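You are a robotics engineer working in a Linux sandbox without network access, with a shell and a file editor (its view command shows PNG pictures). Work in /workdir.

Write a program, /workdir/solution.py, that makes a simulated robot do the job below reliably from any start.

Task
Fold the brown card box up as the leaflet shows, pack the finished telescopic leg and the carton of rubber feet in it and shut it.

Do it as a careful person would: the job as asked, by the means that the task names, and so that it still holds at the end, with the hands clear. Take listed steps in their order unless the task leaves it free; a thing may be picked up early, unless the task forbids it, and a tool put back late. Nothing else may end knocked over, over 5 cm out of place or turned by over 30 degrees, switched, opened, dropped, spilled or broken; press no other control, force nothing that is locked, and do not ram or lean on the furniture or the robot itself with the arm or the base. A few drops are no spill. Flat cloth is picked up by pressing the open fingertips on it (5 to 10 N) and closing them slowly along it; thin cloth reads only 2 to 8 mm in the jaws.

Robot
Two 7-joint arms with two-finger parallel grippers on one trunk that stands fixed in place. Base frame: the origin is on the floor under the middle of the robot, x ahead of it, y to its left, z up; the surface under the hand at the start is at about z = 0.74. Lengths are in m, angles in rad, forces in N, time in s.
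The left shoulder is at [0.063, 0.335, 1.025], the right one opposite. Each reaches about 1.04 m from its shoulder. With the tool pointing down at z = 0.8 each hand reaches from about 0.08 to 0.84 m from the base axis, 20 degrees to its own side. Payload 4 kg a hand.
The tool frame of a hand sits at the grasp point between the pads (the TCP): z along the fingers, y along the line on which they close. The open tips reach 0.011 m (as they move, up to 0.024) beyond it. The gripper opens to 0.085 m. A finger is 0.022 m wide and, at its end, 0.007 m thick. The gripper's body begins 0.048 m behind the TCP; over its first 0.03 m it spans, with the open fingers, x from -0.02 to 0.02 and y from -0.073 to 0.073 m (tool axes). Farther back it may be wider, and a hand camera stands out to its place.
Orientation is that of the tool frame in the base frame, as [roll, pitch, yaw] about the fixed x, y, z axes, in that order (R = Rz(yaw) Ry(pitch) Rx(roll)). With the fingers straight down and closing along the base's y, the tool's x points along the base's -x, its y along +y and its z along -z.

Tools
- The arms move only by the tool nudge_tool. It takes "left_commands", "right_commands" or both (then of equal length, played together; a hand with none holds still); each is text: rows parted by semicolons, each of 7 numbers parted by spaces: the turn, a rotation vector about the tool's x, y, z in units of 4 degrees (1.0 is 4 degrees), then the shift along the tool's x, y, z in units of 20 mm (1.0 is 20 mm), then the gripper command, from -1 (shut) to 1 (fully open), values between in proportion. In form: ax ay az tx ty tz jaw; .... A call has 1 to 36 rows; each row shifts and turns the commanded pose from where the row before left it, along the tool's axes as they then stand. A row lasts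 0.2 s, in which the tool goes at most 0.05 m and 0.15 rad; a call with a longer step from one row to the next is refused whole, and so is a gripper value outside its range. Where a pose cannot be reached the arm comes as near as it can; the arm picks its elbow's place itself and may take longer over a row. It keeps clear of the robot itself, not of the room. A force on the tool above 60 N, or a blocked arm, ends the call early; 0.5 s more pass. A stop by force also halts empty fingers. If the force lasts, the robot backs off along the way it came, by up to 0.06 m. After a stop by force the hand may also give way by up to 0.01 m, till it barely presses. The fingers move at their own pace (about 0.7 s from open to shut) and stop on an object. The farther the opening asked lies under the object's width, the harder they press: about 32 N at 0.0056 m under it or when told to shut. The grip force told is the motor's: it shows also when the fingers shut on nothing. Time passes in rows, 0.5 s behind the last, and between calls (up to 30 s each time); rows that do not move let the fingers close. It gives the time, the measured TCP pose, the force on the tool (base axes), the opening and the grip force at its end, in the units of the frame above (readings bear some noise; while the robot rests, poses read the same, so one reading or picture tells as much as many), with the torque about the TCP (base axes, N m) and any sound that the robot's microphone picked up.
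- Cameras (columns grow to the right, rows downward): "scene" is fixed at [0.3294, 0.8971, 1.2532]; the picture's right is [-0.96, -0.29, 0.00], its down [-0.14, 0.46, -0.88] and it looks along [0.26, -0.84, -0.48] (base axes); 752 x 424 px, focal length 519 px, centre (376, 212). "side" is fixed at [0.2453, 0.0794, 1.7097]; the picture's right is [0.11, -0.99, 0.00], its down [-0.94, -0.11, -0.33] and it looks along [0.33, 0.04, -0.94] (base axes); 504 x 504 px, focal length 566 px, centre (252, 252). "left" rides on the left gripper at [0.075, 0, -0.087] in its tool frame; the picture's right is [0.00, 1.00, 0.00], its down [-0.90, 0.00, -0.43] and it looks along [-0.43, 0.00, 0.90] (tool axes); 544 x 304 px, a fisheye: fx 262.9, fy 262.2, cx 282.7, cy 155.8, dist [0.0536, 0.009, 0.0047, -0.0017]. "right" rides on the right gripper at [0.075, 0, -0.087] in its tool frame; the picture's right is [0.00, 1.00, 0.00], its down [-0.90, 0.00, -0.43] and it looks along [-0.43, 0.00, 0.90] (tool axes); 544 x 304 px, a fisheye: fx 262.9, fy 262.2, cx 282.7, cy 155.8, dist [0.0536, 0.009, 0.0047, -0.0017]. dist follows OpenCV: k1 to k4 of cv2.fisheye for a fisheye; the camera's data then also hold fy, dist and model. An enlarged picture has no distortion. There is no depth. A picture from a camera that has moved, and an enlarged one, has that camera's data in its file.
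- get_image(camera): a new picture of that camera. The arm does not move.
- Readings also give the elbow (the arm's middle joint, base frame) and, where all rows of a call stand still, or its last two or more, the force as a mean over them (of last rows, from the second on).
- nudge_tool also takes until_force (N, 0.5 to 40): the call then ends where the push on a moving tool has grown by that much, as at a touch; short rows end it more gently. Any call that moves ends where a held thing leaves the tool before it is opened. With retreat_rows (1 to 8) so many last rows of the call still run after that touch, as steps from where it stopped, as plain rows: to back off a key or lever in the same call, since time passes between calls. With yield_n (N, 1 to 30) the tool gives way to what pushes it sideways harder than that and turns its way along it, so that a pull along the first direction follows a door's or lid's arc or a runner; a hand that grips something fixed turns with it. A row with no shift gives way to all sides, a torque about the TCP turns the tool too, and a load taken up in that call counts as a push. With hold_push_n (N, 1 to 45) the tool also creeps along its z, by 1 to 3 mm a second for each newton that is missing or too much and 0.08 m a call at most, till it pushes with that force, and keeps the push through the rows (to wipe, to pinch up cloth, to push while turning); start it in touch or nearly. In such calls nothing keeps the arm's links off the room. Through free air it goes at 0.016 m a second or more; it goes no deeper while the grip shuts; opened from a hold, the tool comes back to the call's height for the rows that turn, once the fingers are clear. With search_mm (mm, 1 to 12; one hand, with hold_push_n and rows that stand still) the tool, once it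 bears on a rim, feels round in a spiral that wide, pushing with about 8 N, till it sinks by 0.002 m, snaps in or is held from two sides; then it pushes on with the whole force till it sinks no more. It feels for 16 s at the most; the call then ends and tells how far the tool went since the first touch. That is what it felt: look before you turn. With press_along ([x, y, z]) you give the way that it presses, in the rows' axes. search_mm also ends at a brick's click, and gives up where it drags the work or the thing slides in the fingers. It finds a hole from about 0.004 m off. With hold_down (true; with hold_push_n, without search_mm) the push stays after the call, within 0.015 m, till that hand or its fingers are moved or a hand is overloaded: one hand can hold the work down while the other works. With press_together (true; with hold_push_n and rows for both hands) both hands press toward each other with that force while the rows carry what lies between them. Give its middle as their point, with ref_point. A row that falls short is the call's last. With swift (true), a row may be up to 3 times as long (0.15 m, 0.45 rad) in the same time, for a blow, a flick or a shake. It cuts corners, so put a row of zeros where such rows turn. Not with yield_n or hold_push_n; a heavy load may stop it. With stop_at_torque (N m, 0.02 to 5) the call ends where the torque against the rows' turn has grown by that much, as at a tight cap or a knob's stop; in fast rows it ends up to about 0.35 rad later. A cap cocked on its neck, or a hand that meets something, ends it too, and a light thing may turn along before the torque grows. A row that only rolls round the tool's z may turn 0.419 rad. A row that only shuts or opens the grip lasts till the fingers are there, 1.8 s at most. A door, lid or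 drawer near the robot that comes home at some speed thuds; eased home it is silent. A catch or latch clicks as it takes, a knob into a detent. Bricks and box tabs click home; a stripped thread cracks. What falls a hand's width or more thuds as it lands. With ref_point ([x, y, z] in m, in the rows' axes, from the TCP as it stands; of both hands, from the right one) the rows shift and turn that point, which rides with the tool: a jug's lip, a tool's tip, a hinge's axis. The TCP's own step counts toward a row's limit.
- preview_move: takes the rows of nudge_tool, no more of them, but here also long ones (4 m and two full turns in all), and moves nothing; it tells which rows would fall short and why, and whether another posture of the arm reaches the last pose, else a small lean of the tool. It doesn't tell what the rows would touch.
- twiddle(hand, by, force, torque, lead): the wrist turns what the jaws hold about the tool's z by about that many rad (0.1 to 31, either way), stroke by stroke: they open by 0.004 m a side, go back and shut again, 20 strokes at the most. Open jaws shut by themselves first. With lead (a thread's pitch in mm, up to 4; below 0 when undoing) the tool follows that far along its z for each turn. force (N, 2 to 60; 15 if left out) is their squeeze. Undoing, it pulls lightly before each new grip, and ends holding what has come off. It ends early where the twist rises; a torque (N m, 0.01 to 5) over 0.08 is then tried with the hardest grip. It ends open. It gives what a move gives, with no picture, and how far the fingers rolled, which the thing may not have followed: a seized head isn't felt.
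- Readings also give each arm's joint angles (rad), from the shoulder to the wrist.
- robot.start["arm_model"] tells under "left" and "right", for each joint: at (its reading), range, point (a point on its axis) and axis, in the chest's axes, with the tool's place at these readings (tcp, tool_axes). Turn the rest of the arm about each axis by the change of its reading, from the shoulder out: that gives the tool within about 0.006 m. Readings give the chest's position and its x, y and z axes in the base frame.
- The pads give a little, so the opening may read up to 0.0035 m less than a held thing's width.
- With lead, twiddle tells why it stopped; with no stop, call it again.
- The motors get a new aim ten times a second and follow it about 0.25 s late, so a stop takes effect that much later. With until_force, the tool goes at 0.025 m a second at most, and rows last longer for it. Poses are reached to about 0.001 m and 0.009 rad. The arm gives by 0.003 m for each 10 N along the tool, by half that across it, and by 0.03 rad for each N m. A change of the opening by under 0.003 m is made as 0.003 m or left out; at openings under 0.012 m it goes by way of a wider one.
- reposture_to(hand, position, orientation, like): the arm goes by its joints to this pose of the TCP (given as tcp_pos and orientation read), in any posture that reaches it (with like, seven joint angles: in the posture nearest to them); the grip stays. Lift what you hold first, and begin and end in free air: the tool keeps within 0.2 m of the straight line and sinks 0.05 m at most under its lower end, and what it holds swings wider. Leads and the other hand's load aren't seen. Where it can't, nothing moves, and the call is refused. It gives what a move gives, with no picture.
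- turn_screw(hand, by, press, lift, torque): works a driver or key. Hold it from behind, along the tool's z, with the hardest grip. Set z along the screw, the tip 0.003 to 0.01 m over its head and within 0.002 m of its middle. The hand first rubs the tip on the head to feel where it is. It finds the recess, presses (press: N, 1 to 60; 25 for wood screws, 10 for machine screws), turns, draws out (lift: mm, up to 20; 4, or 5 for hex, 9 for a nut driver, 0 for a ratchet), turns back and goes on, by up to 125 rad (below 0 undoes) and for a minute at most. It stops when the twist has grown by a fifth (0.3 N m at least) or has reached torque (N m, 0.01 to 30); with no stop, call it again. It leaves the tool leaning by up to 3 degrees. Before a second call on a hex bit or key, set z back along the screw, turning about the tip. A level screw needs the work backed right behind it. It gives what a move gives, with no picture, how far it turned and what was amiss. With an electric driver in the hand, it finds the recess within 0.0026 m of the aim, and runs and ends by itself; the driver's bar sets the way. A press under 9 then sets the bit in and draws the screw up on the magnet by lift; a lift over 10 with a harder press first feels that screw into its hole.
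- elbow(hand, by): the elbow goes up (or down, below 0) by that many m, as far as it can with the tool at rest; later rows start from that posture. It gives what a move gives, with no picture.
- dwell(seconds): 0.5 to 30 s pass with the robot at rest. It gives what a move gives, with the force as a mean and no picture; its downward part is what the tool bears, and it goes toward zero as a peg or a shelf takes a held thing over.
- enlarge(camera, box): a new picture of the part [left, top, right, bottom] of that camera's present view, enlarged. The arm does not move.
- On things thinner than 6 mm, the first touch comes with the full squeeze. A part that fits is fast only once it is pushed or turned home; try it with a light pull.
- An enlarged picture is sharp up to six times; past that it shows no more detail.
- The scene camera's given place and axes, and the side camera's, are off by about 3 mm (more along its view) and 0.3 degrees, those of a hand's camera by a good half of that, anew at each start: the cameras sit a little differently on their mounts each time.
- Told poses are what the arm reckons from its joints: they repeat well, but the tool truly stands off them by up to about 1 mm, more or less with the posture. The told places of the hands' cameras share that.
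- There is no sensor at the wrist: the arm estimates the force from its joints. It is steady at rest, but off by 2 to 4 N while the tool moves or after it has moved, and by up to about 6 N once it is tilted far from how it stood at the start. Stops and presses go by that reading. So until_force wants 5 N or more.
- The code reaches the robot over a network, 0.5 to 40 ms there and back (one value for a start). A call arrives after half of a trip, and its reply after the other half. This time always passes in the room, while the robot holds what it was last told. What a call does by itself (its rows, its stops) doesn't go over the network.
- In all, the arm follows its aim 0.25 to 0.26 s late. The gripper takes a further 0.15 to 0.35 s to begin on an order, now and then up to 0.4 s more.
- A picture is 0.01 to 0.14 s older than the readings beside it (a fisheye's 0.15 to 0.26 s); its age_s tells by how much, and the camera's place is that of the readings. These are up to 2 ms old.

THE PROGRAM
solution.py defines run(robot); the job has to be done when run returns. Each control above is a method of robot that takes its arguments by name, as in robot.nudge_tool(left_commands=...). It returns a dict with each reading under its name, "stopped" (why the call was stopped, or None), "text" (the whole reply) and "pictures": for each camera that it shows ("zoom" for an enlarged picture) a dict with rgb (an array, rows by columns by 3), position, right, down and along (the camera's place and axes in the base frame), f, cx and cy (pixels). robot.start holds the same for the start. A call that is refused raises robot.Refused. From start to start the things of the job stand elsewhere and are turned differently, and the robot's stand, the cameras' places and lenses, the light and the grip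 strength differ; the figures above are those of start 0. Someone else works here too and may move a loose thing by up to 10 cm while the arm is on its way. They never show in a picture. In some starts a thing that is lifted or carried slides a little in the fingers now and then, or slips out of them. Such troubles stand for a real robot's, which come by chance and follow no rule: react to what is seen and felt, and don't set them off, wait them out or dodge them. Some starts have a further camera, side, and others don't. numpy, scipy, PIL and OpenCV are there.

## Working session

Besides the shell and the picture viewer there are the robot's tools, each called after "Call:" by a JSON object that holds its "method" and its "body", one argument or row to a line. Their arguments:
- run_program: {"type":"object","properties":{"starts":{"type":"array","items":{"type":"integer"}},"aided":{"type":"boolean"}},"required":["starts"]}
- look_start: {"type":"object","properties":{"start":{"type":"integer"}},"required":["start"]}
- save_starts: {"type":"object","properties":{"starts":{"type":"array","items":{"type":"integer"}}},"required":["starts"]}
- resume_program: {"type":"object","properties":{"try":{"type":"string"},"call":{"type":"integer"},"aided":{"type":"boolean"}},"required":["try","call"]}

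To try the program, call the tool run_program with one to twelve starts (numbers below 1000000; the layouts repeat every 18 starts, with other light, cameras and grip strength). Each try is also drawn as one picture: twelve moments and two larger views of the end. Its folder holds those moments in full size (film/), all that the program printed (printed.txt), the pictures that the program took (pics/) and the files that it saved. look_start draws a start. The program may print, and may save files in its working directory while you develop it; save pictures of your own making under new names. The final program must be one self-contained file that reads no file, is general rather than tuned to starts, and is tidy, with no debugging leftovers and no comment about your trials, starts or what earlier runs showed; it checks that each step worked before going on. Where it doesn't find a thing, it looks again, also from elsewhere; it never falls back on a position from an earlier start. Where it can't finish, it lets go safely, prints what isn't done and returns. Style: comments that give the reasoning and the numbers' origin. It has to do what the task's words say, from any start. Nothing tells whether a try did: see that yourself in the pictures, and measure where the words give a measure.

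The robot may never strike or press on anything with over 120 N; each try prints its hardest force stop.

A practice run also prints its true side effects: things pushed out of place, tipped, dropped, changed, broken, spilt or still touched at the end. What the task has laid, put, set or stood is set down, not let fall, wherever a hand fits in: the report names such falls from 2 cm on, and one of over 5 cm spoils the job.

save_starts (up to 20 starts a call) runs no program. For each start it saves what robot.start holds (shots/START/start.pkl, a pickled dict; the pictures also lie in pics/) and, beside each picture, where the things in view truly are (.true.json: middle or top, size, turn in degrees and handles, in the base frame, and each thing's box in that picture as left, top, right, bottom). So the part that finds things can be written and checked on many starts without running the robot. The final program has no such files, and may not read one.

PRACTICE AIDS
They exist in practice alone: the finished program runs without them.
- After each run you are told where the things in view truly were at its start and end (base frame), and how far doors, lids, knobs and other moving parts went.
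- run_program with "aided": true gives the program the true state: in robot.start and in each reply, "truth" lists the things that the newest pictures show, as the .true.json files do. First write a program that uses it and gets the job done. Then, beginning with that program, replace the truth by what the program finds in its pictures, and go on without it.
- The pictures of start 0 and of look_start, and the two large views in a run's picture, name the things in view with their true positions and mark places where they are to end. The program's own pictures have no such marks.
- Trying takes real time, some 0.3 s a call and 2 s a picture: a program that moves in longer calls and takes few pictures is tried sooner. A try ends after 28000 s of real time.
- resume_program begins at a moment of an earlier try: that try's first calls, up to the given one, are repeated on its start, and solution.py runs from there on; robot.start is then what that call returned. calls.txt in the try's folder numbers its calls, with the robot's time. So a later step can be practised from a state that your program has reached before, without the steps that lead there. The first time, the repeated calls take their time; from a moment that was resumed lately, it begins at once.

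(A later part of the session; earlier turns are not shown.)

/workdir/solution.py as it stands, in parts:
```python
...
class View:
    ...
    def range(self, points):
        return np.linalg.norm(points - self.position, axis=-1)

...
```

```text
truly, parts that move: brown card box left back ear turns from 90 (shut) to 0 (open) degrees: 0 at the start, -40 to 149.6 on the way, 89.5 at the end; brown card box left side turns from 90 (shut) to 0 (open) degrees: 0 at the start, 0 to 149.8 on the way, 90 at the end; brown card box left lid wing turns from 90 (shut) to 0 (open) degrees: 0 at the start, -0.1 to 149.9 on the way, 88.1 at the end; brown card box back wall turns from 90 (shut) to 0 (open) degrees: -0 at the start, -0.7 to 90.6 on the way, 87.6 at the end; brown card box left front ear turns from 90 (shut) to 0 (open) degrees: -0 at the start, -40.1 to 151 on the way, 89.6 at the end; brown card box lid turns from 90 (shut) to 0 (open) degrees: -0 at the start, -0.6 to 92.5 on the way, 92.5 at the end; brown card box right lid wing turns from 90 (shut) to 0 (open) degrees: 0 at the start, 0 to 148.3 on the way, 88 at the end; brown card box right back ear turns from 90 (shut) to 0 (open) degrees: 0 at the start, -27.9 to 153.5 on the way, 89.5 at the end
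The box is folded, packed and shut.

start 151: the program ran to its end; ended at 881 s after 529 calls; force stops 0; side effects: none; picture: runs/091_start151/film.png
truly, at the start (base frame, m): brown card box middle [0.394, 0.157, 0.741], turned -30.0 degrees; finished telescopic leg middle [0.385, -0.185, 0.76], turned -99.0 degrees; brown card box inside top [0.395, 0.158, 0.743], turned -30.0 degrees; carton of rubber feet middle [0.324, -0.172, 0.76], turned -99.0 degrees; brown card box back wall middle [0.441, 0.237, 0.741], turned to -0.0 degrees (shut 90.0, open 0.0); brown card box lid middle [0.485, 0.314, 0.741], turned to -0.0 degrees (shut 90.0, open 0.0); order board middle [0.352, -0.186, 0.752], turned 171.0 degrees; brown card box right lid wing middle [0.583, 0.261, 0.741], turned to 0.0 degrees (shut 90.0, open 0.0); brown card box right back ear middle [0.547, 0.175, 0.741], turned to 0.0 degrees (shut 90.0, open 0.0); brown card box lid flap middle [0.526, 0.386, 0.741], turned to 0.0 degrees (shut 90.0, open 0.0); brown card box left lid wing middle [0.389, 0.372, 0.741], turned to 0.0 degrees (shut 90.0, open 0.0); brown card box left back ear middle [0.334, 0.298, 0.741], turned to 0.0 degrees (shut 90.0, open 0.0); brown card box right side middle [0.501, 0.095, 0.741], turned to -0.0 degrees (shut 90.0, open 0.0); brown card box left side middle [0.287, 0.218, 0.741], turned to -0.0 degrees (shut 90.0, open 0.0); brown card box right front ear middle [0.455, 0.015, 0.741], turned to -0.0 degrees (shut 90.0, open 0.0); brown card box front wall middle [0.348, 0.076, 0.741], turned to -0.0 degrees (shut 90.0, open 0.0)
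truly, at the end (base frame, m): brown card box middle [0.374, 0.191, 0.741], turned -50.0 degrees; finished telescopic leg middle [0.402, 0.217, 0.754], turned -50.0 degrees; brown card box inside top [0.375, 0.192, 0.743], turned -50.0 degrees; carton of rubber feet middle [0.367, 0.185, 0.754], turned -50.0 degrees; brown card box left back ear middle [0.379, 0.283, 0.768], turned to 89.5 degrees (shut 90.0, open 0.0); brown card box left lid wing middle [0.317, 0.264, 0.776], turned to 88.2 degrees (shut 90.0, open 0.0); brown card box wall top middle [0.325, 0.15, 0.795], turned to 90.3 degrees (shut 90.0, open 0.0); brown card box left side middle [0.311, 0.265, 0.768], turned to 89.8 degrees (shut 90.0, open 0.0); brown card box right lid wing middle [0.436, 0.122, 0.776], turned to 88.0 degrees (shut 90.0, open 0.0); brown card box lid flap middle [0.331, 0.155, 0.776], turned to 88.5 degrees (shut 90.0, open 0.0); brown card box front wall middle [0.322, 0.148, 0.768], turned to 89.5 degrees (shut 90.0, open 0.0); brown card box right side middle [0.436, 0.117, 0.768], turned to 89.7 degrees (shut 90.0, open 0.0); brown card box inner wall middle [0.328, 0.152, 0.768], turned to 89.0 degrees (shut 90.0, open 0.0); brown card box lid middle [0.379, 0.195, 0.796], turned to 91.0 degrees (shut 90.0, open 0.0); brown card box back wall middle [0.425, 0.234, 0.768], turned to 87.5 degrees (shut 90.0, open 0.0); brown card box right back ear middle [0.465, 0.18, 0.768], turned to 89.5 degrees (shut 90.0, open 0.0)
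truly, parts that move: brown card box back wall turns from 90 (shut) to 0 (open) degrees: -0 at the start, -1.1 to 90.5 on the way, 87.5 at the end; brown card box lid turns from 90 (shut) to 0 (open) degrees: -0 at the start, -0.5 to 91 on the way, 91 at the end; brown card box right lid wing turns from 90 (shut) to 0 (open) degrees: 0 at the start, 0 to 149.9 on the way, 88 at the end; brown card box right back ear turns from 90 (shut) to 0 (open) degrees: 0 at the start, -27.9 to 151.2 on the way, 89.5 at the end; brown card box lid flap turns from 90 (shut) to 0 (open) degrees: 0 at the start, 0 to 109.6 on the way, 88.5 at the end; brown card box left lid wing turns from 90 (shut) to 0 (open) degrees: 0 at the start, -0.1 to 151.5 on the way, 88.2 at the end; brown card box left back ear turns from 90 (shut) to 0 (open) degrees: 0 at the start, -49.4 to 152.8 on the way, 89.5 at the end; brown card box right side turns from 90 (shut) to 0 (open) degrees: -0 at the start, -0 to 146.8 on the way, 89.7 at the end
The box is folded, packed and shut.

start 152: the program ran to its end; ended at 852 s after 511 calls; force stops 0; side effects: none; picture: runs/091_start152/film.png
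truly, at the start (base frame, m): brown card box middle [0.463, 0.151, 0.741], turned -81.0 degrees; finished telescopic leg middle [0.431, -0.073, 0.76], turned 3.0 degrees; brown card box inside top [0.465, 0.151, 0.743], turned -81.0 degrees; carton of rubber feet middle [0.43, -0.136, 0.76], turned 3.0 degrees; order board middle [0.439, -0.105, 0.752], turned -87.0 degrees; brown card box left side middle [0.444, 0.273, 0.741], turned to 0.0 degrees (shut 90.0, open 0.0); brown card box left back ear middle [0.535, 0.287, 0.741], turned to 0.0 degrees (shut 90.0, open 0.0); brown card box right side middle [0.482, 0.029, 0.741], turned to 0.0 degrees (shut 90.0, open 0.0); brown card box left front ear middle [0.353, 0.258, 0.741], turned to -0.0 degrees (shut 90.0, open 0.0); brown card box back wall middle [0.555, 0.165, 0.741], turned to -0.0 degrees (shut 90.0, open 0.0); brown card box right front ear middle [0.39, 0.015, 0.741], turned to -0.0 degrees (shut 90.0, open 0.0); brown card box right back ear middle [0.573, 0.043, 0.741], turned to 0.0 degrees (shut 90.0, open 0.0); brown card box left lid wing middle [0.628, 0.289, 0.741], turned to 0.0 degrees (shut 90.0, open 0.0); brown card box front wall middle [0.371, 0.137, 0.741], turned to -0.0 degrees (shut 90.0, open 0.0); brown card box lid middle [0.642, 0.179, 0.741], turned to -0.0 degrees (shut 90.0, open 0.0); brown card box wall top middle [0.341, 0.132, 0.741], turned to -0.0 degrees (shut 90.0, open 0.0)
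truly, at the end (base frame, m): brown card box middle [0.408, 0.189, 0.741], turned -50.0 degrees; finished telescopic leg middle [0.435, 0.212, 0.754], turned -50.0 degrees; brown card box inside top [0.409, 0.19, 0.743], turned -50.0 degrees; carton of rubber feet middle [0.401, 0.181, 0.754], turned -49.0 degrees; brown card box left back ear middle [0.413, 0.281, 0.768], turned to 89.5 degrees (shut 90.0, open 0.0); brown card box left lid wing middle [0.351, 0.262, 0.776], turned to 88.1 degrees (shut 90.0, open 0.0); brown card box wall top middle [0.36, 0.148, 0.794], turned to 91.5 degrees (shut 90.0, open 0.0); brown card box left side middle [0.346, 0.263, 0.768], turned to 89.9 degrees (shut 90.0, open 0.0); brown card box right lid wing middle [0.471, 0.12, 0.776], turned to 88.0 degrees (shut 90.0, open 0.0); brown card box lid flap middle [0.366, 0.153, 0.775], turned to 88.3 degrees (shut 90.0, open 0.0); brown card box front wall middle [0.357, 0.146, 0.768], turned to 89.5 degrees (shut 90.0, open 0.0); brown card box right side middle [0.471, 0.115, 0.768], turned to 89.6 degrees (shut 90.0, open 0.0); brown card box inner wall middle [0.363, 0.15, 0.768], turned to 87.7 degrees (shut 90.0, open 0.0); brown card box lid middle [0.414, 0.193, 0.796], turned to 91.3 degrees (shut 90.0, open 0.0); order board middle [0.439, -0.105, 0.752], turned -87.0 degrees; brown card box back wall middle [0.46, 0.233, 0.768], turned to 87.5 degrees (shut 90.0, open 0.0)
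truly, parts that move: brown card box left side turns from 90 (shut) to 0 (open) degrees: 0 at the start, 0 to 149.8 on the way, 89.9 at the end; brown card box left back ear turns from 90 (shut) to 0 (open) degrees: 0 at the start, -40.1 to 148.9 on the way, 89.5 at the end; brown card box right side turns from 90 (shut) to 0 (open) degrees: 0 at the start, 0 to 146.6 on the way, 89.6 at the end; brown card box left front ear turns from 90 (shut) to 0 (open) degrees: -0 at the start, -40.1 to 148.8 on the way, 89.6 at the end; brown card box back wall turns from 90 (shut) to 0 (open) degrees: -0 at the start, -0.4 to 91.1 on the way, 87.5 at the end; brown card box right front ear turns from 90 (shut) to 0 (open) degrees: -0 at the start, -27.9 to 151.3 on the way, 89.6 at the end; brown card box right back ear turns from 90 (shut) to 0 (open) degrees: 0 at the start, -27.9 to 149.3 on the way, 89.5 at the end; brown card box left lid wing turns from 90 (shut) to 0 (open) degrees: 0 at the start, -0.1 to 150.3 on the way, 88.1 at the end
The box is folded, packed and shut.

start 153: the program ran to its end; ended at 846 s after 507 calls; force stops 0; side effects: none; picture: runs/091_start153/film.png
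truly, at the start (base frame, m): brown card box middle [0.395, 0.182, 0.741], turned -107.0 degrees; finished telescopic leg middle [0.283, -0.127, 0.76], turned 113.0 degrees; brown card box inside top [0.396, 0.181, 0.743], turned -107.0 degrees; carton of rubber feet middle [0.342, -0.106, 0.76], turned 113.0 degrees; brown card box left side middle [0.431, 0.299, 0.741], turned to 0.0 degrees (shut 90.0, open 0.0); brown card box left back ear middle [0.519, 0.272, 0.741], turned to 0.0 degrees (shut 90.0, open 0.0); brown card box right lid wing middle [0.538, 0.021, 0.741], turned to 0.0 degrees (shut 90.0, open 0.0); order board middle [0.31, -0.109, 0.752], turned 23.0 degrees; brown card box left front ear middle [0.342, 0.327, 0.741], turned to -0.0 degrees (shut 90.0, open 0.0); brown card box right back ear middle [0.447, 0.037, 0.741], turned to 0.0 degrees (shut 90.0, open 0.0); brown card box left lid wing middle [0.604, 0.234, 0.741], turned to 0.0 degrees (shut 90.0, open 0.0); brown card box back wall middle [0.484, 0.154, 0.741], turned to -0.0 degrees (shut 90.0, open 0.0); brown card box front wall middle [0.305, 0.209, 0.741], turned to -0.0 degrees (shut 90.0, open 0.0); brown card box lid middle [0.568, 0.128, 0.741], turned to -0.0 degrees (shut 90.0, open 0.0); brown card box wall top middle [0.277, 0.218, 0.741], turned to -0.0 degrees (shut 90.0, open 0.0); brown card box right side middle [0.358, 0.064, 0.741], turned to 0.0 degrees (shut 90.0, open 0.0)
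truly, at the end (base frame, m): brown card box middle [0.395, 0.192, 0.741], turned -51.0 degrees; finished telescopic leg middle [0.424, 0.216, 0.754], turned 129.0 degrees; brown card box inside top [0.396, 0.193, 0.743], turned -51.0 degrees; carton of rubber feet middle [0.388, 0.186, 0.754], turned 130.0 degrees; brown card box left back ear middle [0.401, 0.284, 0.768], turned to 89.5 degrees (shut 90.0, open 0.0); brown card box left lid wing middle [0.339, 0.266, 0.775], turned to 88.4 degrees (shut 90.0, open 0.0); brown card box wall top middle [0.346, 0.151, 0.794], turned to 91.5 degrees (shut 90.0, open 0.0); brown card box left side middle [0.334, 0.266, 0.768], turned to 90.1 degrees (shut 90.0, open 0.0); brown card box right lid wing middle [0.457, 0.123, 0.775], turned to 88.0 degrees (shut 90.0, open 0.0); brown card box right side middle [0.456, 0.117, 0.768], turned to 89.7 degrees (shut 90.0, open 0.0); brown card box front wall middle [0.343, 0.149, 0.768], turned to 89.5 degrees (shut 90.0, open 0.0); brown card box lid flap middle [0.352, 0.157, 0.772], turned to 87.2 degrees (shut 90.0, open 0.0); brown card box inner wall middle [0.349, 0.154, 0.768], turned to 87.7 degrees (shut 90.0, open 0.0); brown card box lid middle [0.401, 0.196, 0.794], turned to 92.5 degrees (shut 90.0, open 0.0); order board middle [0.31, -0.109, 0.752], turned 23.0 degrees; brown card box back wall middle [0.447, 0.235, 0.768], turned to 87.6 degrees (shut 90.0, open 0.0)
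truly, parts that move: brown card box left side turns from 90 (shut) to 0 (open) degrees: 0 at the start, 0 to 149.4 on the way, 90.1 at the end; brown card box left back ear turns from 90 (shut) to 0 (open) degrees: 0 at the start, -38.6 to 149.2 on the way, 89.5 at the end; brown card box right lid wing turns from 90 (shut) to 0 (open) degrees: 0 at the start, 0 to 149.4 on the way, 88 at the end; brown card box left front ear turns from 90 (shut) to 0 (open) degrees: -0 at the start, -38.6 to 149.8 on the way, 89.6 at the end; brown card box right back ear turns from 90 (shut) to 0 (open) degrees: 0 at the start, -27.9 to 149.3 on the way, 89.5 at the end; brown card box left lid wing turns from 90 (shut) to 0 (open) degrees: 0 at the start, -0.1 to 151.9 on the way, 88.4 at the end; brown card box back wall turns from 90 (shut) to 0 (open) degrees: -0 at the start, -0.6 to 90.5 on the way, 87.6 at the end; brown card box front wall turns from 90 (shut) to 0 (open) degrees: -0 at the start, -0 to 90.6 on the way, 89.5 at the end
The box is folded, packed and shut.

start 154: the program ran to its end; ended at 863 s after 510 calls; force stops 0; side effects: none; picture: runs/091_start154/film.png
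truly, at the start (base frame, m): brown card box middle [0.43, 0.218, 0.741], turned -82.0 degrees; finished telescopic leg middle [0.378, -0.178, 0.76], turned 128.0 degrees; brown card box inside top [0.432, 0.218, 0.743], turned -82.0 degrees; carton of rubber feet middle [0.429, -0.143, 0.76], turned 128.0 degrees; brown card box back wall middle [0.522, 0.231, 0.741], turned to -0.0 degrees (shut 90.0, open 0.0); brown card box left back ear middle [0.504, 0.352, 0.741], turned to 0.0 degrees (shut 90.0, open 0.0); brown card box lid middle [0.609, 0.243, 0.741], turned to -0.0 degrees (shut 90.0, open 0.0); brown card box left side middle [0.413, 0.34, 0.741], turned to -0.0 degrees (shut 90.0, open 0.0); brown card box right back ear middle [0.539, 0.109, 0.741], turned to 0.0 degrees (shut 90.0, open 0.0); brown card box right side middle [0.447, 0.096, 0.741], turned to -0.0 degrees (shut 90.0, open 0.0); brown card box front wall middle [0.338, 0.205, 0.741], turned to -0.0 degrees (shut 90.0, open 0.0); brown card box left lid wing middle [0.597, 0.354, 0.741], turned to 0.0 degrees (shut 90.0, open 0.0); order board middle [0.399, -0.153, 0.752], turned 38.0 degrees; brown card box right lid wing middle [0.628, 0.133, 0.741], turned to 0.0 degrees (shut 90.0, open 0.0); brown card box wall top middle [0.308, 0.2, 0.741], turned to -0.0 degrees (shut 90.0, open 0.0); brown card box left front ear middle [0.321, 0.327, 0.741], turned to -0.0 degrees (shut 90.0, open 0.0)
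truly, at the end (base frame, m): brown card box middle [0.408, 0.188, 0.741], turned -50.0 degrees; finished telescopic leg middle [0.435, 0.212, 0.754], turned 129.0 degrees; brown card box inside top [0.409, 0.19, 0.743], turned -50.0 degrees; carton of rubber feet middle [0.4, 0.181, 0.754], turned 130.0 degrees; brown card box left back ear middle [0.414, 0.281, 0.768], turned to 89.5 degrees (shut 90.0, open 0.0); brown card box left lid wing middle [0.351, 0.262, 0.776], turned to 88.0 degrees (shut 90.0, open 0.0); brown card box wall top middle [0.359, 0.148, 0.795], turned to 90.4 degrees (shut 90.0, open 0.0); brown card box left side middle [0.346, 0.263, 0.768], turned to 89.8 degrees (shut 90.0, open 0.0); brown card box right lid wing middle [0.47, 0.12, 0.776], turned to 88.0 degrees (shut 90.0, open 0.0); brown card box lid flap middle [0.365, 0.153, 0.775], turned to 88.2 degrees (shut 90.0, open 0.0); brown card box front wall middle [0.357, 0.146, 0.768], turned to 89.5 degrees (shut 90.0, open 0.0); brown card box right side middle [0.47, 0.114, 0.768], turned to 89.7 degrees (shut 90.0, open 0.0); brown card box inner wall middle [0.362, 0.15, 0.768], turned to 88.8 degrees (shut 90.0, open 0.0); brown card box lid middle [0.413, 0.193, 0.796], turned to 91.4 degrees (shut 90.0, open 0.0); brown card box back wall middle [0.46, 0.232, 0.768], turned to 87.5 degrees (shut 90.0, open 0.0); order board middle [0.399, -0.153, 0.752], turned 38.0 degrees
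truly, parts that move: brown card box back wall turns from 90 (shut) to 0 (open) degrees: -0 at the start, -0.8 to 90.5 on the way, 87.5 at the end; brown card box left back ear turns from 90 (shut) to 0 (open) degrees: 0 at the start, -38.1 to 151.1 on the way, 89.5 at the end; brown card box lid turns from 90 (shut) to 0 (open) degrees: -0 at the start, -0.6 to 91.4 on the way, 91.4 at the end; brown card box left side turns from 90 (shut) to 0 (open) degrees: -0 at the start, -0 to 149.3 on the way, 89.8 at the end; brown card box right back ear turns from 90 (shut) to 0 (open) degrees: 0 at the start, -27.1 to 150.6 on the way, 89.5 at the end; brown card box right side turns from 90 (shut) to 0 (open) degrees: -0 at the start, -0 to 146 on the way, 89.7 at the end; brown card box front wall turns from 90 (shut) to 0 (open) degrees: -0 at the start, -0 to 90.6 on the way, 89.5 at the end; brown card box left lid wing turns from 90 (shut) to 0 (open) degrees: 0 at the start, -0.1 to 149.4 on the way, 88 at the end
The box is folded, packed and shut.

start 155: the program ran to its end; ended at 875 s after 524 calls; force stops 0; side effects: none; picture: runs/091_start155/film.png
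truly, at the start (base frame, m): brown card box middle [0.515, 0.115, 0.742], turned -74.0 degrees; finished telescopic leg middle [0.445, -0.154, 0.76], turned -74.0 degrees; brown card box inside top [0.516, 0.115, 0.743], turned -74.0 degrees; carton of rubber feet middle [0.385, -0.167, 0.76], turned -73.0 degrees; order board middle [0.416, -0.169, 0.752], turned -163.0 degrees; brown card box left front ear middle [0.392, 0.208, 0.742], turned to -0.0 degrees (shut 90.0, open 0.0); brown card box front wall middle [0.425, 0.089, 0.742], turned to -0.0 degrees (shut 90.0, open 0.0); brown card box left side middle [0.481, 0.233, 0.742], turned to -0.0 degrees (shut 90.0, open 0.0); brown card box wall top middle [0.396, 0.081, 0.741], turned to 0.0 degrees (shut 90.0, open 0.0); brown card box inner wall middle [0.368, 0.073, 0.741], turned to 0.0 degrees (shut 90.0, open 0.0); brown card box right front ear middle [0.46, -0.029, 0.742], turned to -0.0 degrees (shut 90.0, open 0.0); brown card box left back ear middle [0.57, 0.259, 0.741], turned to 0.0 degrees (shut 90.0, open 0.0); brown card box back wall middle [0.604, 0.141, 0.742], turned to 0.0 degrees (shut 90.0, open 0.0); brown card box right side middle [0.549, -0.003, 0.742], turned to -0.0 degrees (shut 90.0, open 0.0); brown card box left lid wing middle [0.661, 0.273, 0.742], turned to 0.0 degrees (shut 90.0, open 0.0); brown card box right back ear middle [0.638, 0.022, 0.741], turned to 0.0 degrees (shut 90.0, open 0.0)
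truly, at the end (base frame, m): brown card box middle [0.407, 0.189, 0.741], turned -50.0 degrees; finished telescopic leg middle [0.434, 0.212, 0.754], turned -51.0 degrees; brown card box inside top [0.409, 0.19, 0.743], turned -50.0 degrees; carton of rubber feet middle [0.398, 0.181, 0.754], turned -50.0 degrees; brown card box left back ear middle [0.413, 0.281, 0.768], turned to 89.4 degrees (shut 90.0, open 0.0); brown card box left lid wing middle [0.351, 0.263, 0.777], turned to 88.0 degrees (shut 90.0, open 0.0); brown card box wall top middle [0.358, 0.148, 0.794], turned to 91.0 degrees (shut 90.0, open 0.0); brown card box left side middle [0.346, 0.263, 0.768], turned to 89.5 degrees (shut 90.0, open 0.0); brown card box right lid wing middle [0.469, 0.12, 0.777], turned to 88.0 degrees (shut 90.0, open 0.0); brown card box lid flap middle [0.365, 0.154, 0.776], turned to 88.8 degrees (shut 90.0, open 0.0); brown card box right side middle [0.469, 0.114, 0.768], turned to 89.5 degrees (shut 90.0, open 0.0); brown card box front wall middle [0.356, 0.146, 0.768], turned to 89.5 degrees (shut 90.0, open 0.0); brown card box inner wall middle [0.361, 0.151, 0.768], turned to 88.2 degrees (shut 90.0, open 0.0); brown card box lid middle [0.413, 0.194, 0.796], turned to 90.7 degrees (shut 90.0, open 0.0); brown card box back wall middle [0.46, 0.232, 0.768], turned to 87.5 degrees (shut 90.0, open 0.0); brown card box left front ear middle [0.315, 0.2, 0.768], turned to 89.6 degrees (shut 90.0, open 0.0)
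truly, parts that move: brown card box left front ear turns from 90 (shut) to 0 (open) degrees: -0 at the start, -31.5 to 151.2 on the way, 89.6 at the end; brown card box front wall turns from 90 (shut) to 0 (open) degrees: -0 at the start, -0 to 90.6 on the way, 89.5 at the end; brown card box left side turns from 90 (shut) to 0 (open) degrees: -0 at the start, -0 to 147.7 on the way, 89.5 at the end; brown card box wall top turns from 90 (shut) to 0 (open) degrees: 0 at the start, -6.4 to 98.4 on the way, 91 at the end; brown card box inner wall turns from 90 (shut) to 0 (open) degrees: 0 at the start, -9.1 to 109.3 on the way, 88.2 at the end; brown card box right front ear turns from 90 (shut) to 0 (open) degrees: -0 at the start, -27.9 to 152.5 on the way, 89.6 at the end; brown card box left back ear turns from 90 (shut) to 0 (open) degrees: 0 at the start, -31.4 to 150.8 on the way, 89.4 at the end; brown card box back wall turns from 90 (shut) to 0 (open) degrees: 0 at the start, -1 to 90.6 on the way, 87.5 at the end
The box is folded, packed and shut.

start 156: the program ran to its end; ended at 912 s after 547 calls; force stops 0; side effects: none; picture: runs/091_start156/film.png
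truly, at the start (base frame, m): brown card box middle [0.535, 0.185, 0.741], turned -35.0 degrees; finished telescopic leg middle [0.457, -0.14, 0.76], turned -66.0 degrees; brown card box inside top [0.536, 0.186, 0.743], turned -35.0 degrees; carton of rubber feet middle [0.399, -0.162, 0.76], turned -66.0 degrees; order board middle [0.431, -0.159, 0.752], turned -156.0 degrees; brown card box right front ear middle [0.583, 0.039, 0.741], turned to -0.0 degrees (shut 90.0, open 0.0); brown card box left side middle [0.433, 0.255, 0.741], turned to -0.0 degrees (shut 90.0, open 0.0); brown card box inner wall middle [0.448, 0.059, 0.741], turned to 0.0 degrees (shut 90.0, open 0.0); brown card box back wall middle [0.588, 0.262, 0.741], turned to -0.0 degrees (shut 90.0, open 0.0); brown card box front wall middle [0.482, 0.108, 0.741], turned to -0.0 degrees (shut 90.0, open 0.0); brown card box left back ear middle [0.486, 0.331, 0.741], turned to 0.0 degrees (shut 90.0, open 0.0); brown card box left front ear middle [0.381, 0.179, 0.741], turned to -0.0 degrees (shut 90.0, open 0.0); brown card box wall top middle [0.465, 0.083, 0.741], turned to -0.0 degrees (shut 90.0, open 0.0); brown card box right side middle [0.636, 0.115, 0.741], turned to -0.0 degrees (shut 90.0, open 0.0); brown card box lid middle [0.638, 0.334, 0.741], turned to -0.0 degrees (shut 90.0, open 0.0); brown card box left lid wing middle [0.547, 0.4, 0.741], turned to 0.0 degrees (shut 90.0, open 0.0)
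truly, at the end (base frame, m): brown card box middle [0.408, 0.19, 0.741], turned -50.0 degrees; finished telescopic leg middle [0.435, 0.212, 0.754], turned -50.0 degrees; brown card box inside top [0.41, 0.191, 0.743], turned -50.0 degrees; carton of rubber feet middle [0.402, 0.184, 0.754], turned -50.0 degrees; brown card box left back ear middle [0.414, 0.283, 0.768], turned to 89.5 degrees (shut 90.0, open 0.0); brown card box left lid wing middle [0.352, 0.264, 0.776], turned to 88.1 degrees (shut 90.0, open 0.0); brown card box wall top middle [0.36, 0.15, 0.795], turned to 89.4 degrees (shut 90.0, open 0.0); brown card box left side middle [0.346, 0.264, 0.768], turned to 90.0 degrees (shut 90.0, open 0.0); brown card box right lid wing middle [0.471, 0.122, 0.776], turned to 88.0 degrees (shut 90.0, open 0.0); brown card box lid flap middle [0.366, 0.155, 0.775], turned to 88.2 degrees (shut 90.0, open 0.0); brown card box front wall middle [0.357, 0.147, 0.768], turned to 89.5 degrees (shut 90.0, open 0.0); brown card box right side middle [0.471, 0.116, 0.768], turned to 89.8 degrees (shut 90.0, open 0.0); brown card box inner wall middle [0.363, 0.152, 0.768], turned to 89.8 degrees (shut 90.0, open 0.0); brown card box lid middle [0.414, 0.195, 0.796], turned to 91.4 degrees (shut 90.0, open 0.0); brown card box back wall middle [0.46, 0.234, 0.768], turned to 87.5 degrees (shut 90.0, open 0.0); order board middle [0.43, -0.159, 0.752], turned -156.0 degrees
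truly, parts that move: brown card box right front ear turns from 90 (shut) to 0 (open) degrees: -0 at the start, -27.9 to 149.4 on the way, 89.6 at the end; brown card box left side turns from 90 (shut) to 0 (open) degrees: -0 at the start, -0 to 149.2 on the way, 90 at the end; brown card box inner wall turns from 90 (shut) to 0 (open) degrees: 0 at the start, -9 to 108.1 on the way, 89.8 at the end; brown card box back wall turns from 90 (shut) to 0 (open) degrees: -0 at the start, -0.5 to 90.5 on the way, 87.5 at the end; brown card box front wall turns from 90 (shut) to 0 (open) degrees: -0 at the start, -0 to 90.6 on the way, 89.5 at the end; brown card box left back ear turns from 90 (shut) to 0 (open) degrees: 0 at the start, -37.6 to 148.6 on the way, 89.5 at the end; brown card box left front ear turns from 90 (shut) to 0 (open) degrees: -0 at the start, -37.7 to 152.2 on the way, 89.6 at the end; brown card box wall top turns from 90 (shut) to 0 (open) degrees: -0 at the start, -6.2 to 98.4 on the way, 89.4 at the end
The box is folded, packed and shut.

start 157: the program ran to its end; ended at 858 s after 507 calls; force stops 0; side effects: none; picture: runs/091_start157/film.png
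truly, at the start (base frame, m): brown card box middle [0.378, 0.11, 0.741], turned -76.0 degrees; finished telescopic leg middle [0.379, -0.23, 0.76], turned -156.0 degrees; brown card box inside top [0.379, 0.111, 0.743], turned -76.0 degrees; carton of rubber feet middle [0.358, -0.172, 0.76], turned -156.0 degrees; brown card box left lid wing middle [0.528, 0.264, 0.741], turned to 0.0 degrees (shut 90.0, open 0.0); brown card box left back ear middle [0.437, 0.252, 0.741], turned to 0.0 degrees (shut 90.0, open 0.0); brown card box lid middle [0.553, 0.155, 0.741], turned to -0.0 degrees (shut 90.0, open 0.0); brown card box back wall middle [0.468, 0.133, 0.741], turned to -0.0 degrees (shut 90.0, open 0.0); brown card box left side middle [0.347, 0.23, 0.741], turned to 0.0 degrees (shut 90.0, open 0.0); brown card box lid flap middle [0.634, 0.176, 0.741], turned to 0.0 degrees (shut 90.0, open 0.0); order board middle [0.361, -0.203, 0.752], turned 114.0 degrees; brown card box right lid wing middle [0.584, 0.048, 0.741], turned to 0.0 degrees (shut 90.0, open 0.0); brown card box right back ear middle [0.498, 0.014, 0.741], turned to 0.0 degrees (shut 90.0, open 0.0); brown card box left front ear middle [0.257, 0.206, 0.741], turned to -0.0 degrees (shut 90.0, open 0.0); brown card box front wall middle [0.287, 0.087, 0.741], turned to -0.0 degrees (shut 90.0, open 0.0); brown card box right side middle [0.408, -0.009, 0.741], turned to 0.0 degrees (shut 90.0, open 0.0)
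truly, at the end (base frame, m): brown card box middle [0.403, 0.183, 0.741], turned -51.0 degrees; finished telescopic leg middle [0.431, 0.208, 0.754], turned 130.0 degrees; brown card box inside top [0.405, 0.184, 0.743], turned -51.0 degrees; carton of rubber feet middle [0.396, 0.178, 0.754], turned 129.0 degrees; brown card box left back ear middle [0.41, 0.276, 0.768], turned to 89.5 degrees (shut 90.0, open 0.0); brown card box left lid wing middle [0.348, 0.258, 0.776], turned to 88.1 degrees (shut 90.0, open 0.0); brown card box wall top middle [0.354, 0.143, 0.794], turned to 90.8 degrees (shut 90.0, open 0.0); brown card box left side middle [0.342, 0.258, 0.768], turned to 89.9 degrees (shut 90.0, open 0.0); brown card box right lid wing middle [0.465, 0.114, 0.776], turned to 88.0 degrees (shut 90.0, open 0.0); brown card box right side middle [0.464, 0.108, 0.768], turned to 89.6 degrees (shut 90.0, open 0.0); brown card box lid flap middle [0.36, 0.149, 0.775], turned to 88.2 degrees (shut 90.0, open 0.0); brown card box front wall middle [0.351, 0.141, 0.768], turned to 89.5 degrees (shut 90.0, open 0.0); brown card box inner wall middle [0.357, 0.146, 0.768], turned to 88.4 degrees (shut 90.0, open 0.0); brown card box lid middle [0.409, 0.188, 0.796], turned to 91.4 degrees (shut 90.0, open 0.0); brown card box back wall middle [0.456, 0.226, 0.768], turned to 87.5 degrees (shut 90.0, open 0.0); brown card box right back ear middle [0.495, 0.171, 0.768], turned to 89.5 degrees (shut 90.0, open 0.0)
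truly, parts that move: brown card box left lid wing turns from 90 (shut) to 0 (open) degrees: 0 at the start, -0.1 to 149.4 on the way, 88.1 at the end; brown card box left back ear turns from 90 (shut) to 0 (open) degrees: 0 at the start, -36 to 149.2 on the way, 89.5 at the end; brown card box lid turns from 90 (shut) to 0 (open) degrees: -0 at the start, -0.7 to 91.4 on the way, 91.4 at the end; brown card box back wall turns from 90 (shut) to 0 (open) degrees: -0 at the start, -0.8 to 90.5 on the way, 87.5 at the end; brown card box left side turns from 90 (shut) to 0 (open) degrees: 0 at the start, 0 to 148.8 on the way, 89.9 at the end; brown card box lid flap turns from 90 (shut) to 0 (open) degrees: 0 at the start, 0 to 111.4 on the way, 88.2 at the end; brown card box right lid wing turns from 90 (shut) to 0 (open) degrees: 0 at the start, 0 to 150.1 on the way, 88 at the end; brown card box right back ear turns from 90 (shut) to 0 (open) degrees: 0 at the start, -27.9 to 151.2 on the way, 89.5 at the end
The box is folded, packed and shut.

start 158: the program ran to its end; ended at 894 s after 545 calls; force stops 0; side effects: none; picture: runs/091_start158/film.png
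truly, at the start (base frame, m): brown card box middle [0.479, 0.122, 0.741], turned -19.0 degrees; finished telescopic leg middle [0.405, -0.173, 0.76], turned 84.0 degrees; brown card box inside top [0.48, 0.123, 0.743], turned -19.0 degrees; carton of rubber feet middle [0.467, -0.184, 0.76], turned 84.0 degrees; order board middle [0.438, -0.171, 0.752], turned -6.0 degrees; brown card box back wall middle [0.51, 0.21, 0.741], turned to -0.0 degrees (shut 90.0, open 0.0); brown card box right back ear middle [0.626, 0.169, 0.741], turned to 0.0 degrees (shut 90.0, open 0.0); brown card box right side middle [0.596, 0.081, 0.741], turned to -0.0 degrees (shut 90.0, open 0.0); brown card box lid middle [0.538, 0.293, 0.741], turned to -0.0 degrees (shut 90.0, open 0.0); brown card box right front ear middle [0.566, -0.006, 0.741], turned to -0.0 degrees (shut 90.0, open 0.0); brown card box inner wall middle [0.43, -0.023, 0.741], turned to 0.0 degrees (shut 90.0, open 0.0); brown card box front wall middle [0.449, 0.033, 0.741], turned to -0.0 degrees (shut 90.0, open 0.0); brown card box left back ear middle [0.393, 0.249, 0.741], turned to 0.0 degrees (shut 90.0, open 0.0); brown card box left side middle [0.363, 0.162, 0.741], turned to -0.0 degrees (shut 90.0, open 0.0); brown card box wall top middle [0.439, 0.005, 0.741], turned to -0.0 degrees (shut 90.0, open 0.0); brown card box right lid wing middle [0.645, 0.259, 0.741], turned to 0.0 degrees (shut 90.0, open 0.0)
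truly, at the end (base frame, m): brown card box middle [0.408, 0.188, 0.741], turned -50.0 degrees; finished telescopic leg middle [0.434, 0.212, 0.754], turned 131.0 degrees; brown card box inside top [0.409, 0.189, 0.743], turned -50.0 degrees; carton of rubber feet middle [0.402, 0.182, 0.754], turned 131.0 degrees; brown card box left back ear middle [0.413, 0.28, 0.768], turned to 89.5 degrees (shut 90.0, open 0.0); brown card box left lid wing middle [0.351, 0.261, 0.776], turned to 88.1 degrees (shut 90.0, open 0.0); brown card box wall top middle [0.36, 0.146, 0.794], turned to 91.6 degrees (shut 90.0, open 0.0); brown card box left side middle [0.345, 0.261, 0.768], turned to 90.0 degrees (shut 90.0, open 0.0); brown card box right lid wing middle [0.471, 0.12, 0.776], turned to 88.0 degrees (shut 90.0, open 0.0); brown card box lid flap middle [0.366, 0.152, 0.775], turned to 88.3 degrees (shut 90.0, open 0.0); brown card box front wall middle [0.357, 0.144, 0.768], turned to 89.5 degrees (shut 90.0, open 0.0); brown card box right side middle [0.47, 0.114, 0.768], turned to 89.8 degrees (shut 90.0, open 0.0); brown card box inner wall middle [0.362, 0.149, 0.768], turned to 87.6 degrees (shut 90.0, open 0.0); brown card box lid middle [0.413, 0.192, 0.796], turned to 91.2 degrees (shut 90.0, open 0.0); brown card box back wall middle [0.459, 0.232, 0.768], turned to 87.5 degrees (shut 90.0, open 0.0); order board middle [0.438, -0.171, 0.752], turned -6.0 degrees
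truly, parts that move: brown card box back wall turns from 90 (shut) to 0 (open) degrees: -0 at the start, -0.7 to 90.5 on the way, 87.5 at the end; brown card box right back ear turns from 90 (shut) to 0 (open) degrees: 0 at the start, -27.9 to 149.1 on the way, 89.5 at the end; brown card box right side turns from 90 (shut) to 0 (open) degrees: -0 at the start, -0 to 146.8 on the way, 89.8 at the end; brown card box lid turns from 90 (shut) to 0 (open) degrees: -0 at the start, -0.6 to 91.2 on the way, 91.2 at the end; brown card box right front ear turns from 90 (shut) to 0 (open) degrees: -0 at the start, -27.9 to 149.5 on the way, 89.6 at the end; brown card box inner wall turns from 90 (shut) to 0 (open) degrees: 0 at the start, -9.7 to 109.6 on the way, 87.6 at the end; brown card box front wall turns from 90 (shut) to 0 (open) degrees: -0 at the start, -0 to 90.6 on the way, 89.5 at the end; brown card box left back ear turns from 90 (shut) to 0 (open) degrees: 0 at the start, -40.8 to 149.4 on the way, 89.5 at the end
The box is folded, packed and shut.

start 159: the program ran to its end; ended at 895 s after 543 calls; force stops 0; side effects: none; picture: runs/091_start159/film.png
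truly, at the start (base frame, m): brown card box middle [0.41, 0.184, 0.741], turned -3.0 degrees; finished telescopic leg middle [0.492, -0.14, 0.76], turned -87.0 degrees; brown card box inside top [0.41, 0.185, 0.743], turned -3.0 degrees; carton of rubber feet middle [0.43, -0.139, 0.76], turned -87.0 degrees; order board middle [0.461, -0.148, 0.752], turned -177.0 degrees; brown card box right side middle [0.532, 0.176, 0.741], turned to -0.0 degrees (shut 90.0, open 0.0); brown card box right back ear middle [0.538, 0.268, 0.741], turned to 0.0 degrees (shut 90.0, open 0.0); brown card box back wall middle [0.415, 0.277, 0.741], turned to -0.0 degrees (shut 90.0, open 0.0); brown card box right front ear middle [0.527, 0.084, 0.741], turned to -0.0 degrees (shut 90.0, open 0.0); brown card box right lid wing middle [0.532, 0.361, 0.741], turned to 0.0 degrees (shut 90.0, open 0.0); brown card box front wall middle [0.404, 0.09, 0.741], turned to -0.0 degrees (shut 90.0, open 0.0); brown card box inner wall middle [0.4, 0.031, 0.741], turned to 0.0 degrees (shut 90.0, open 0.0); brown card box lid middle [0.421, 0.365, 0.741], turned to -0.0 degrees (shut 90.0, open 0.0); brown card box wall top middle [0.402, 0.061, 0.741], turned to -0.0 degrees (shut 90.0, open 0.0); brown card box left side middle [0.287, 0.191, 0.741], turned to -0.0 degrees (shut 90.0, open 0.0); brown card box left back ear middle [0.292, 0.283, 0.741], turned to 0.0 degrees (shut 90.0, open 0.0)
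truly, at the end (base frame, m): brown card box middle [0.406, 0.191, 0.741], turned -50.0 degrees; finished telescopic leg middle [0.43, 0.215, 0.754], turned -50.0 degrees; brown card box inside top [0.407, 0.192, 0.743], turned -50.0 degrees; carton of rubber feet middle [0.398, 0.183, 0.754], turned -49.0 degrees; brown card box left back ear middle [0.41, 0.284, 0.768], turned to 89.5 degrees (shut 90.0, open 0.0); brown card box left lid wing middle [0.349, 0.264, 0.775], turned to 88.1 degrees (shut 90.0, open 0.0); brown card box wall top middle [0.357, 0.15, 0.795], turned to 90.3 degrees (shut 90.0, open 0.0); brown card box left side middle [0.343, 0.265, 0.768], turned to 89.9 degrees (shut 90.0, open 0.0); brown card box right lid wing middle [0.469, 0.123, 0.775], turned to 88.0 degrees (shut 90.0, open 0.0); brown card box front wall middle [0.355, 0.148, 0.768], turned to 89.5 degrees (shut 90.0, open 0.0); brown card box lid flap middle [0.364, 0.156, 0.773], turned to 87.7 degrees (shut 90.0, open 0.0); brown card box right side middle [0.468, 0.118, 0.768], turned to 89.7 degrees (shut 90.0, open 0.0); brown card box inner wall middle [0.36, 0.153, 0.768], turned to 88.9 degrees (shut 90.0, open 0.0); brown card box lid middle [0.411, 0.196, 0.795], turned to 92.0 degrees (shut 90.0, open 0.0); brown card box back wall middle [0.457, 0.235, 0.768], turned to 87.6 degrees (shut 90.0, open 0.0); order board middle [0.46, -0.148, 0.752], turned -177.0 degrees
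truly, parts that move: brown card box right side turns from 90 (shut) to 0 (open) degrees: -0 at the start, -0 to 146.8 on the way, 89.7 at the end; brown card box right back ear turns from 90 (shut) to 0 (open) degrees: 0 at the start, -27.9 to 149.6 on the way, 89.5 at the end; brown card box back wall turns from 90 (shut) to 0 (open) degrees: -0 at the start, -1 to 90.5 on the way, 87.6 at the end; brown card box right front ear turns from 90 (shut) to 0 (open) degrees: -0 at the start, -27.9 to 148.9 on the way, 89.6 at the end; brown card box right lid wing turns from 90 (shut) to 0 (open) degrees: 0 at the start, 0 to 148.3 on the way, 88 at the end; brown card box front wall turns from 90 (shut) to 0 (open) degrees: -0 at the start, -0 to 90.7 on the way, 89.5 at the end; brown card box inner wall turns from 90 (shut) to 0 (open) degrees: 0 at the start, -9.4 to 108.5 on the way, 88.9 at the end; brown card box lid turns from 90 (shut) to 0 (open) degrees: -0 at the start, -0.5 to 92 on the way, 92 at the end
The box is folded, packed and shut.
```

```bash
cd /workdir && cmp solution.py runs/091_start159/solution.py && cmp solution.py core_091.py && echo same && cat runs/091_start*/printed.txt | sort | uniq -c; python3 - <<'EOF'
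from PIL import Image, ImageDraw
import glob
W=Image.new('RGB',(4*340,3*250))
for k,s in enumerate(range(148,160)):
    f=sorted(glob.glob(f'/workdir/runs/091_start{s}/film/11_*.png'))[-1]
    im=Image.open(f).convert('RGB'); w,h=im.size
    im=im.crop((int(.33*w),int(.2*h),int(.9*w),int(.95*h))).resize((340,250)); ImageDraw.Draw(im).text((4,4),str(s),fill='red')
    W.paste(im,(340*(k%4),250*(k//4)))
W.save('/workdir/v1.png')
EOF
```

```text
same
     12 The box is folded, packed and shut.
```

View /workdir/v1.png

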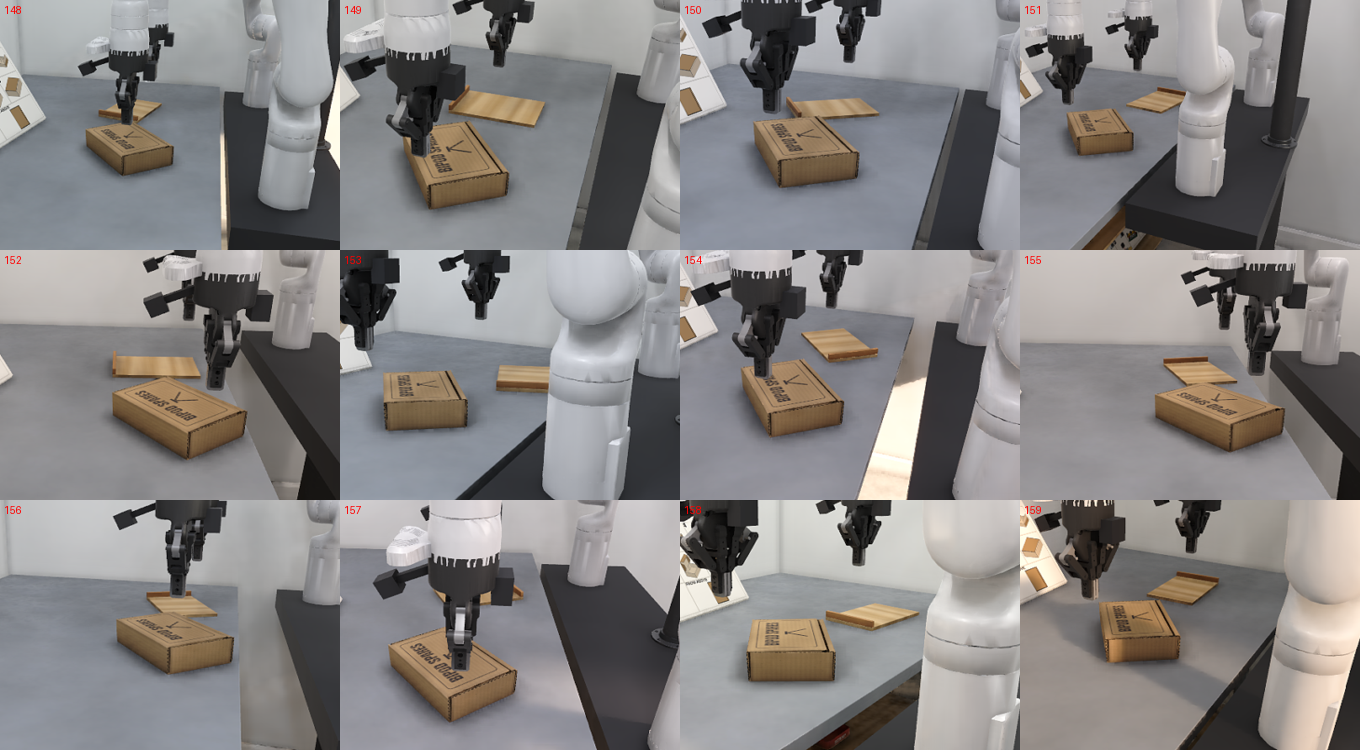

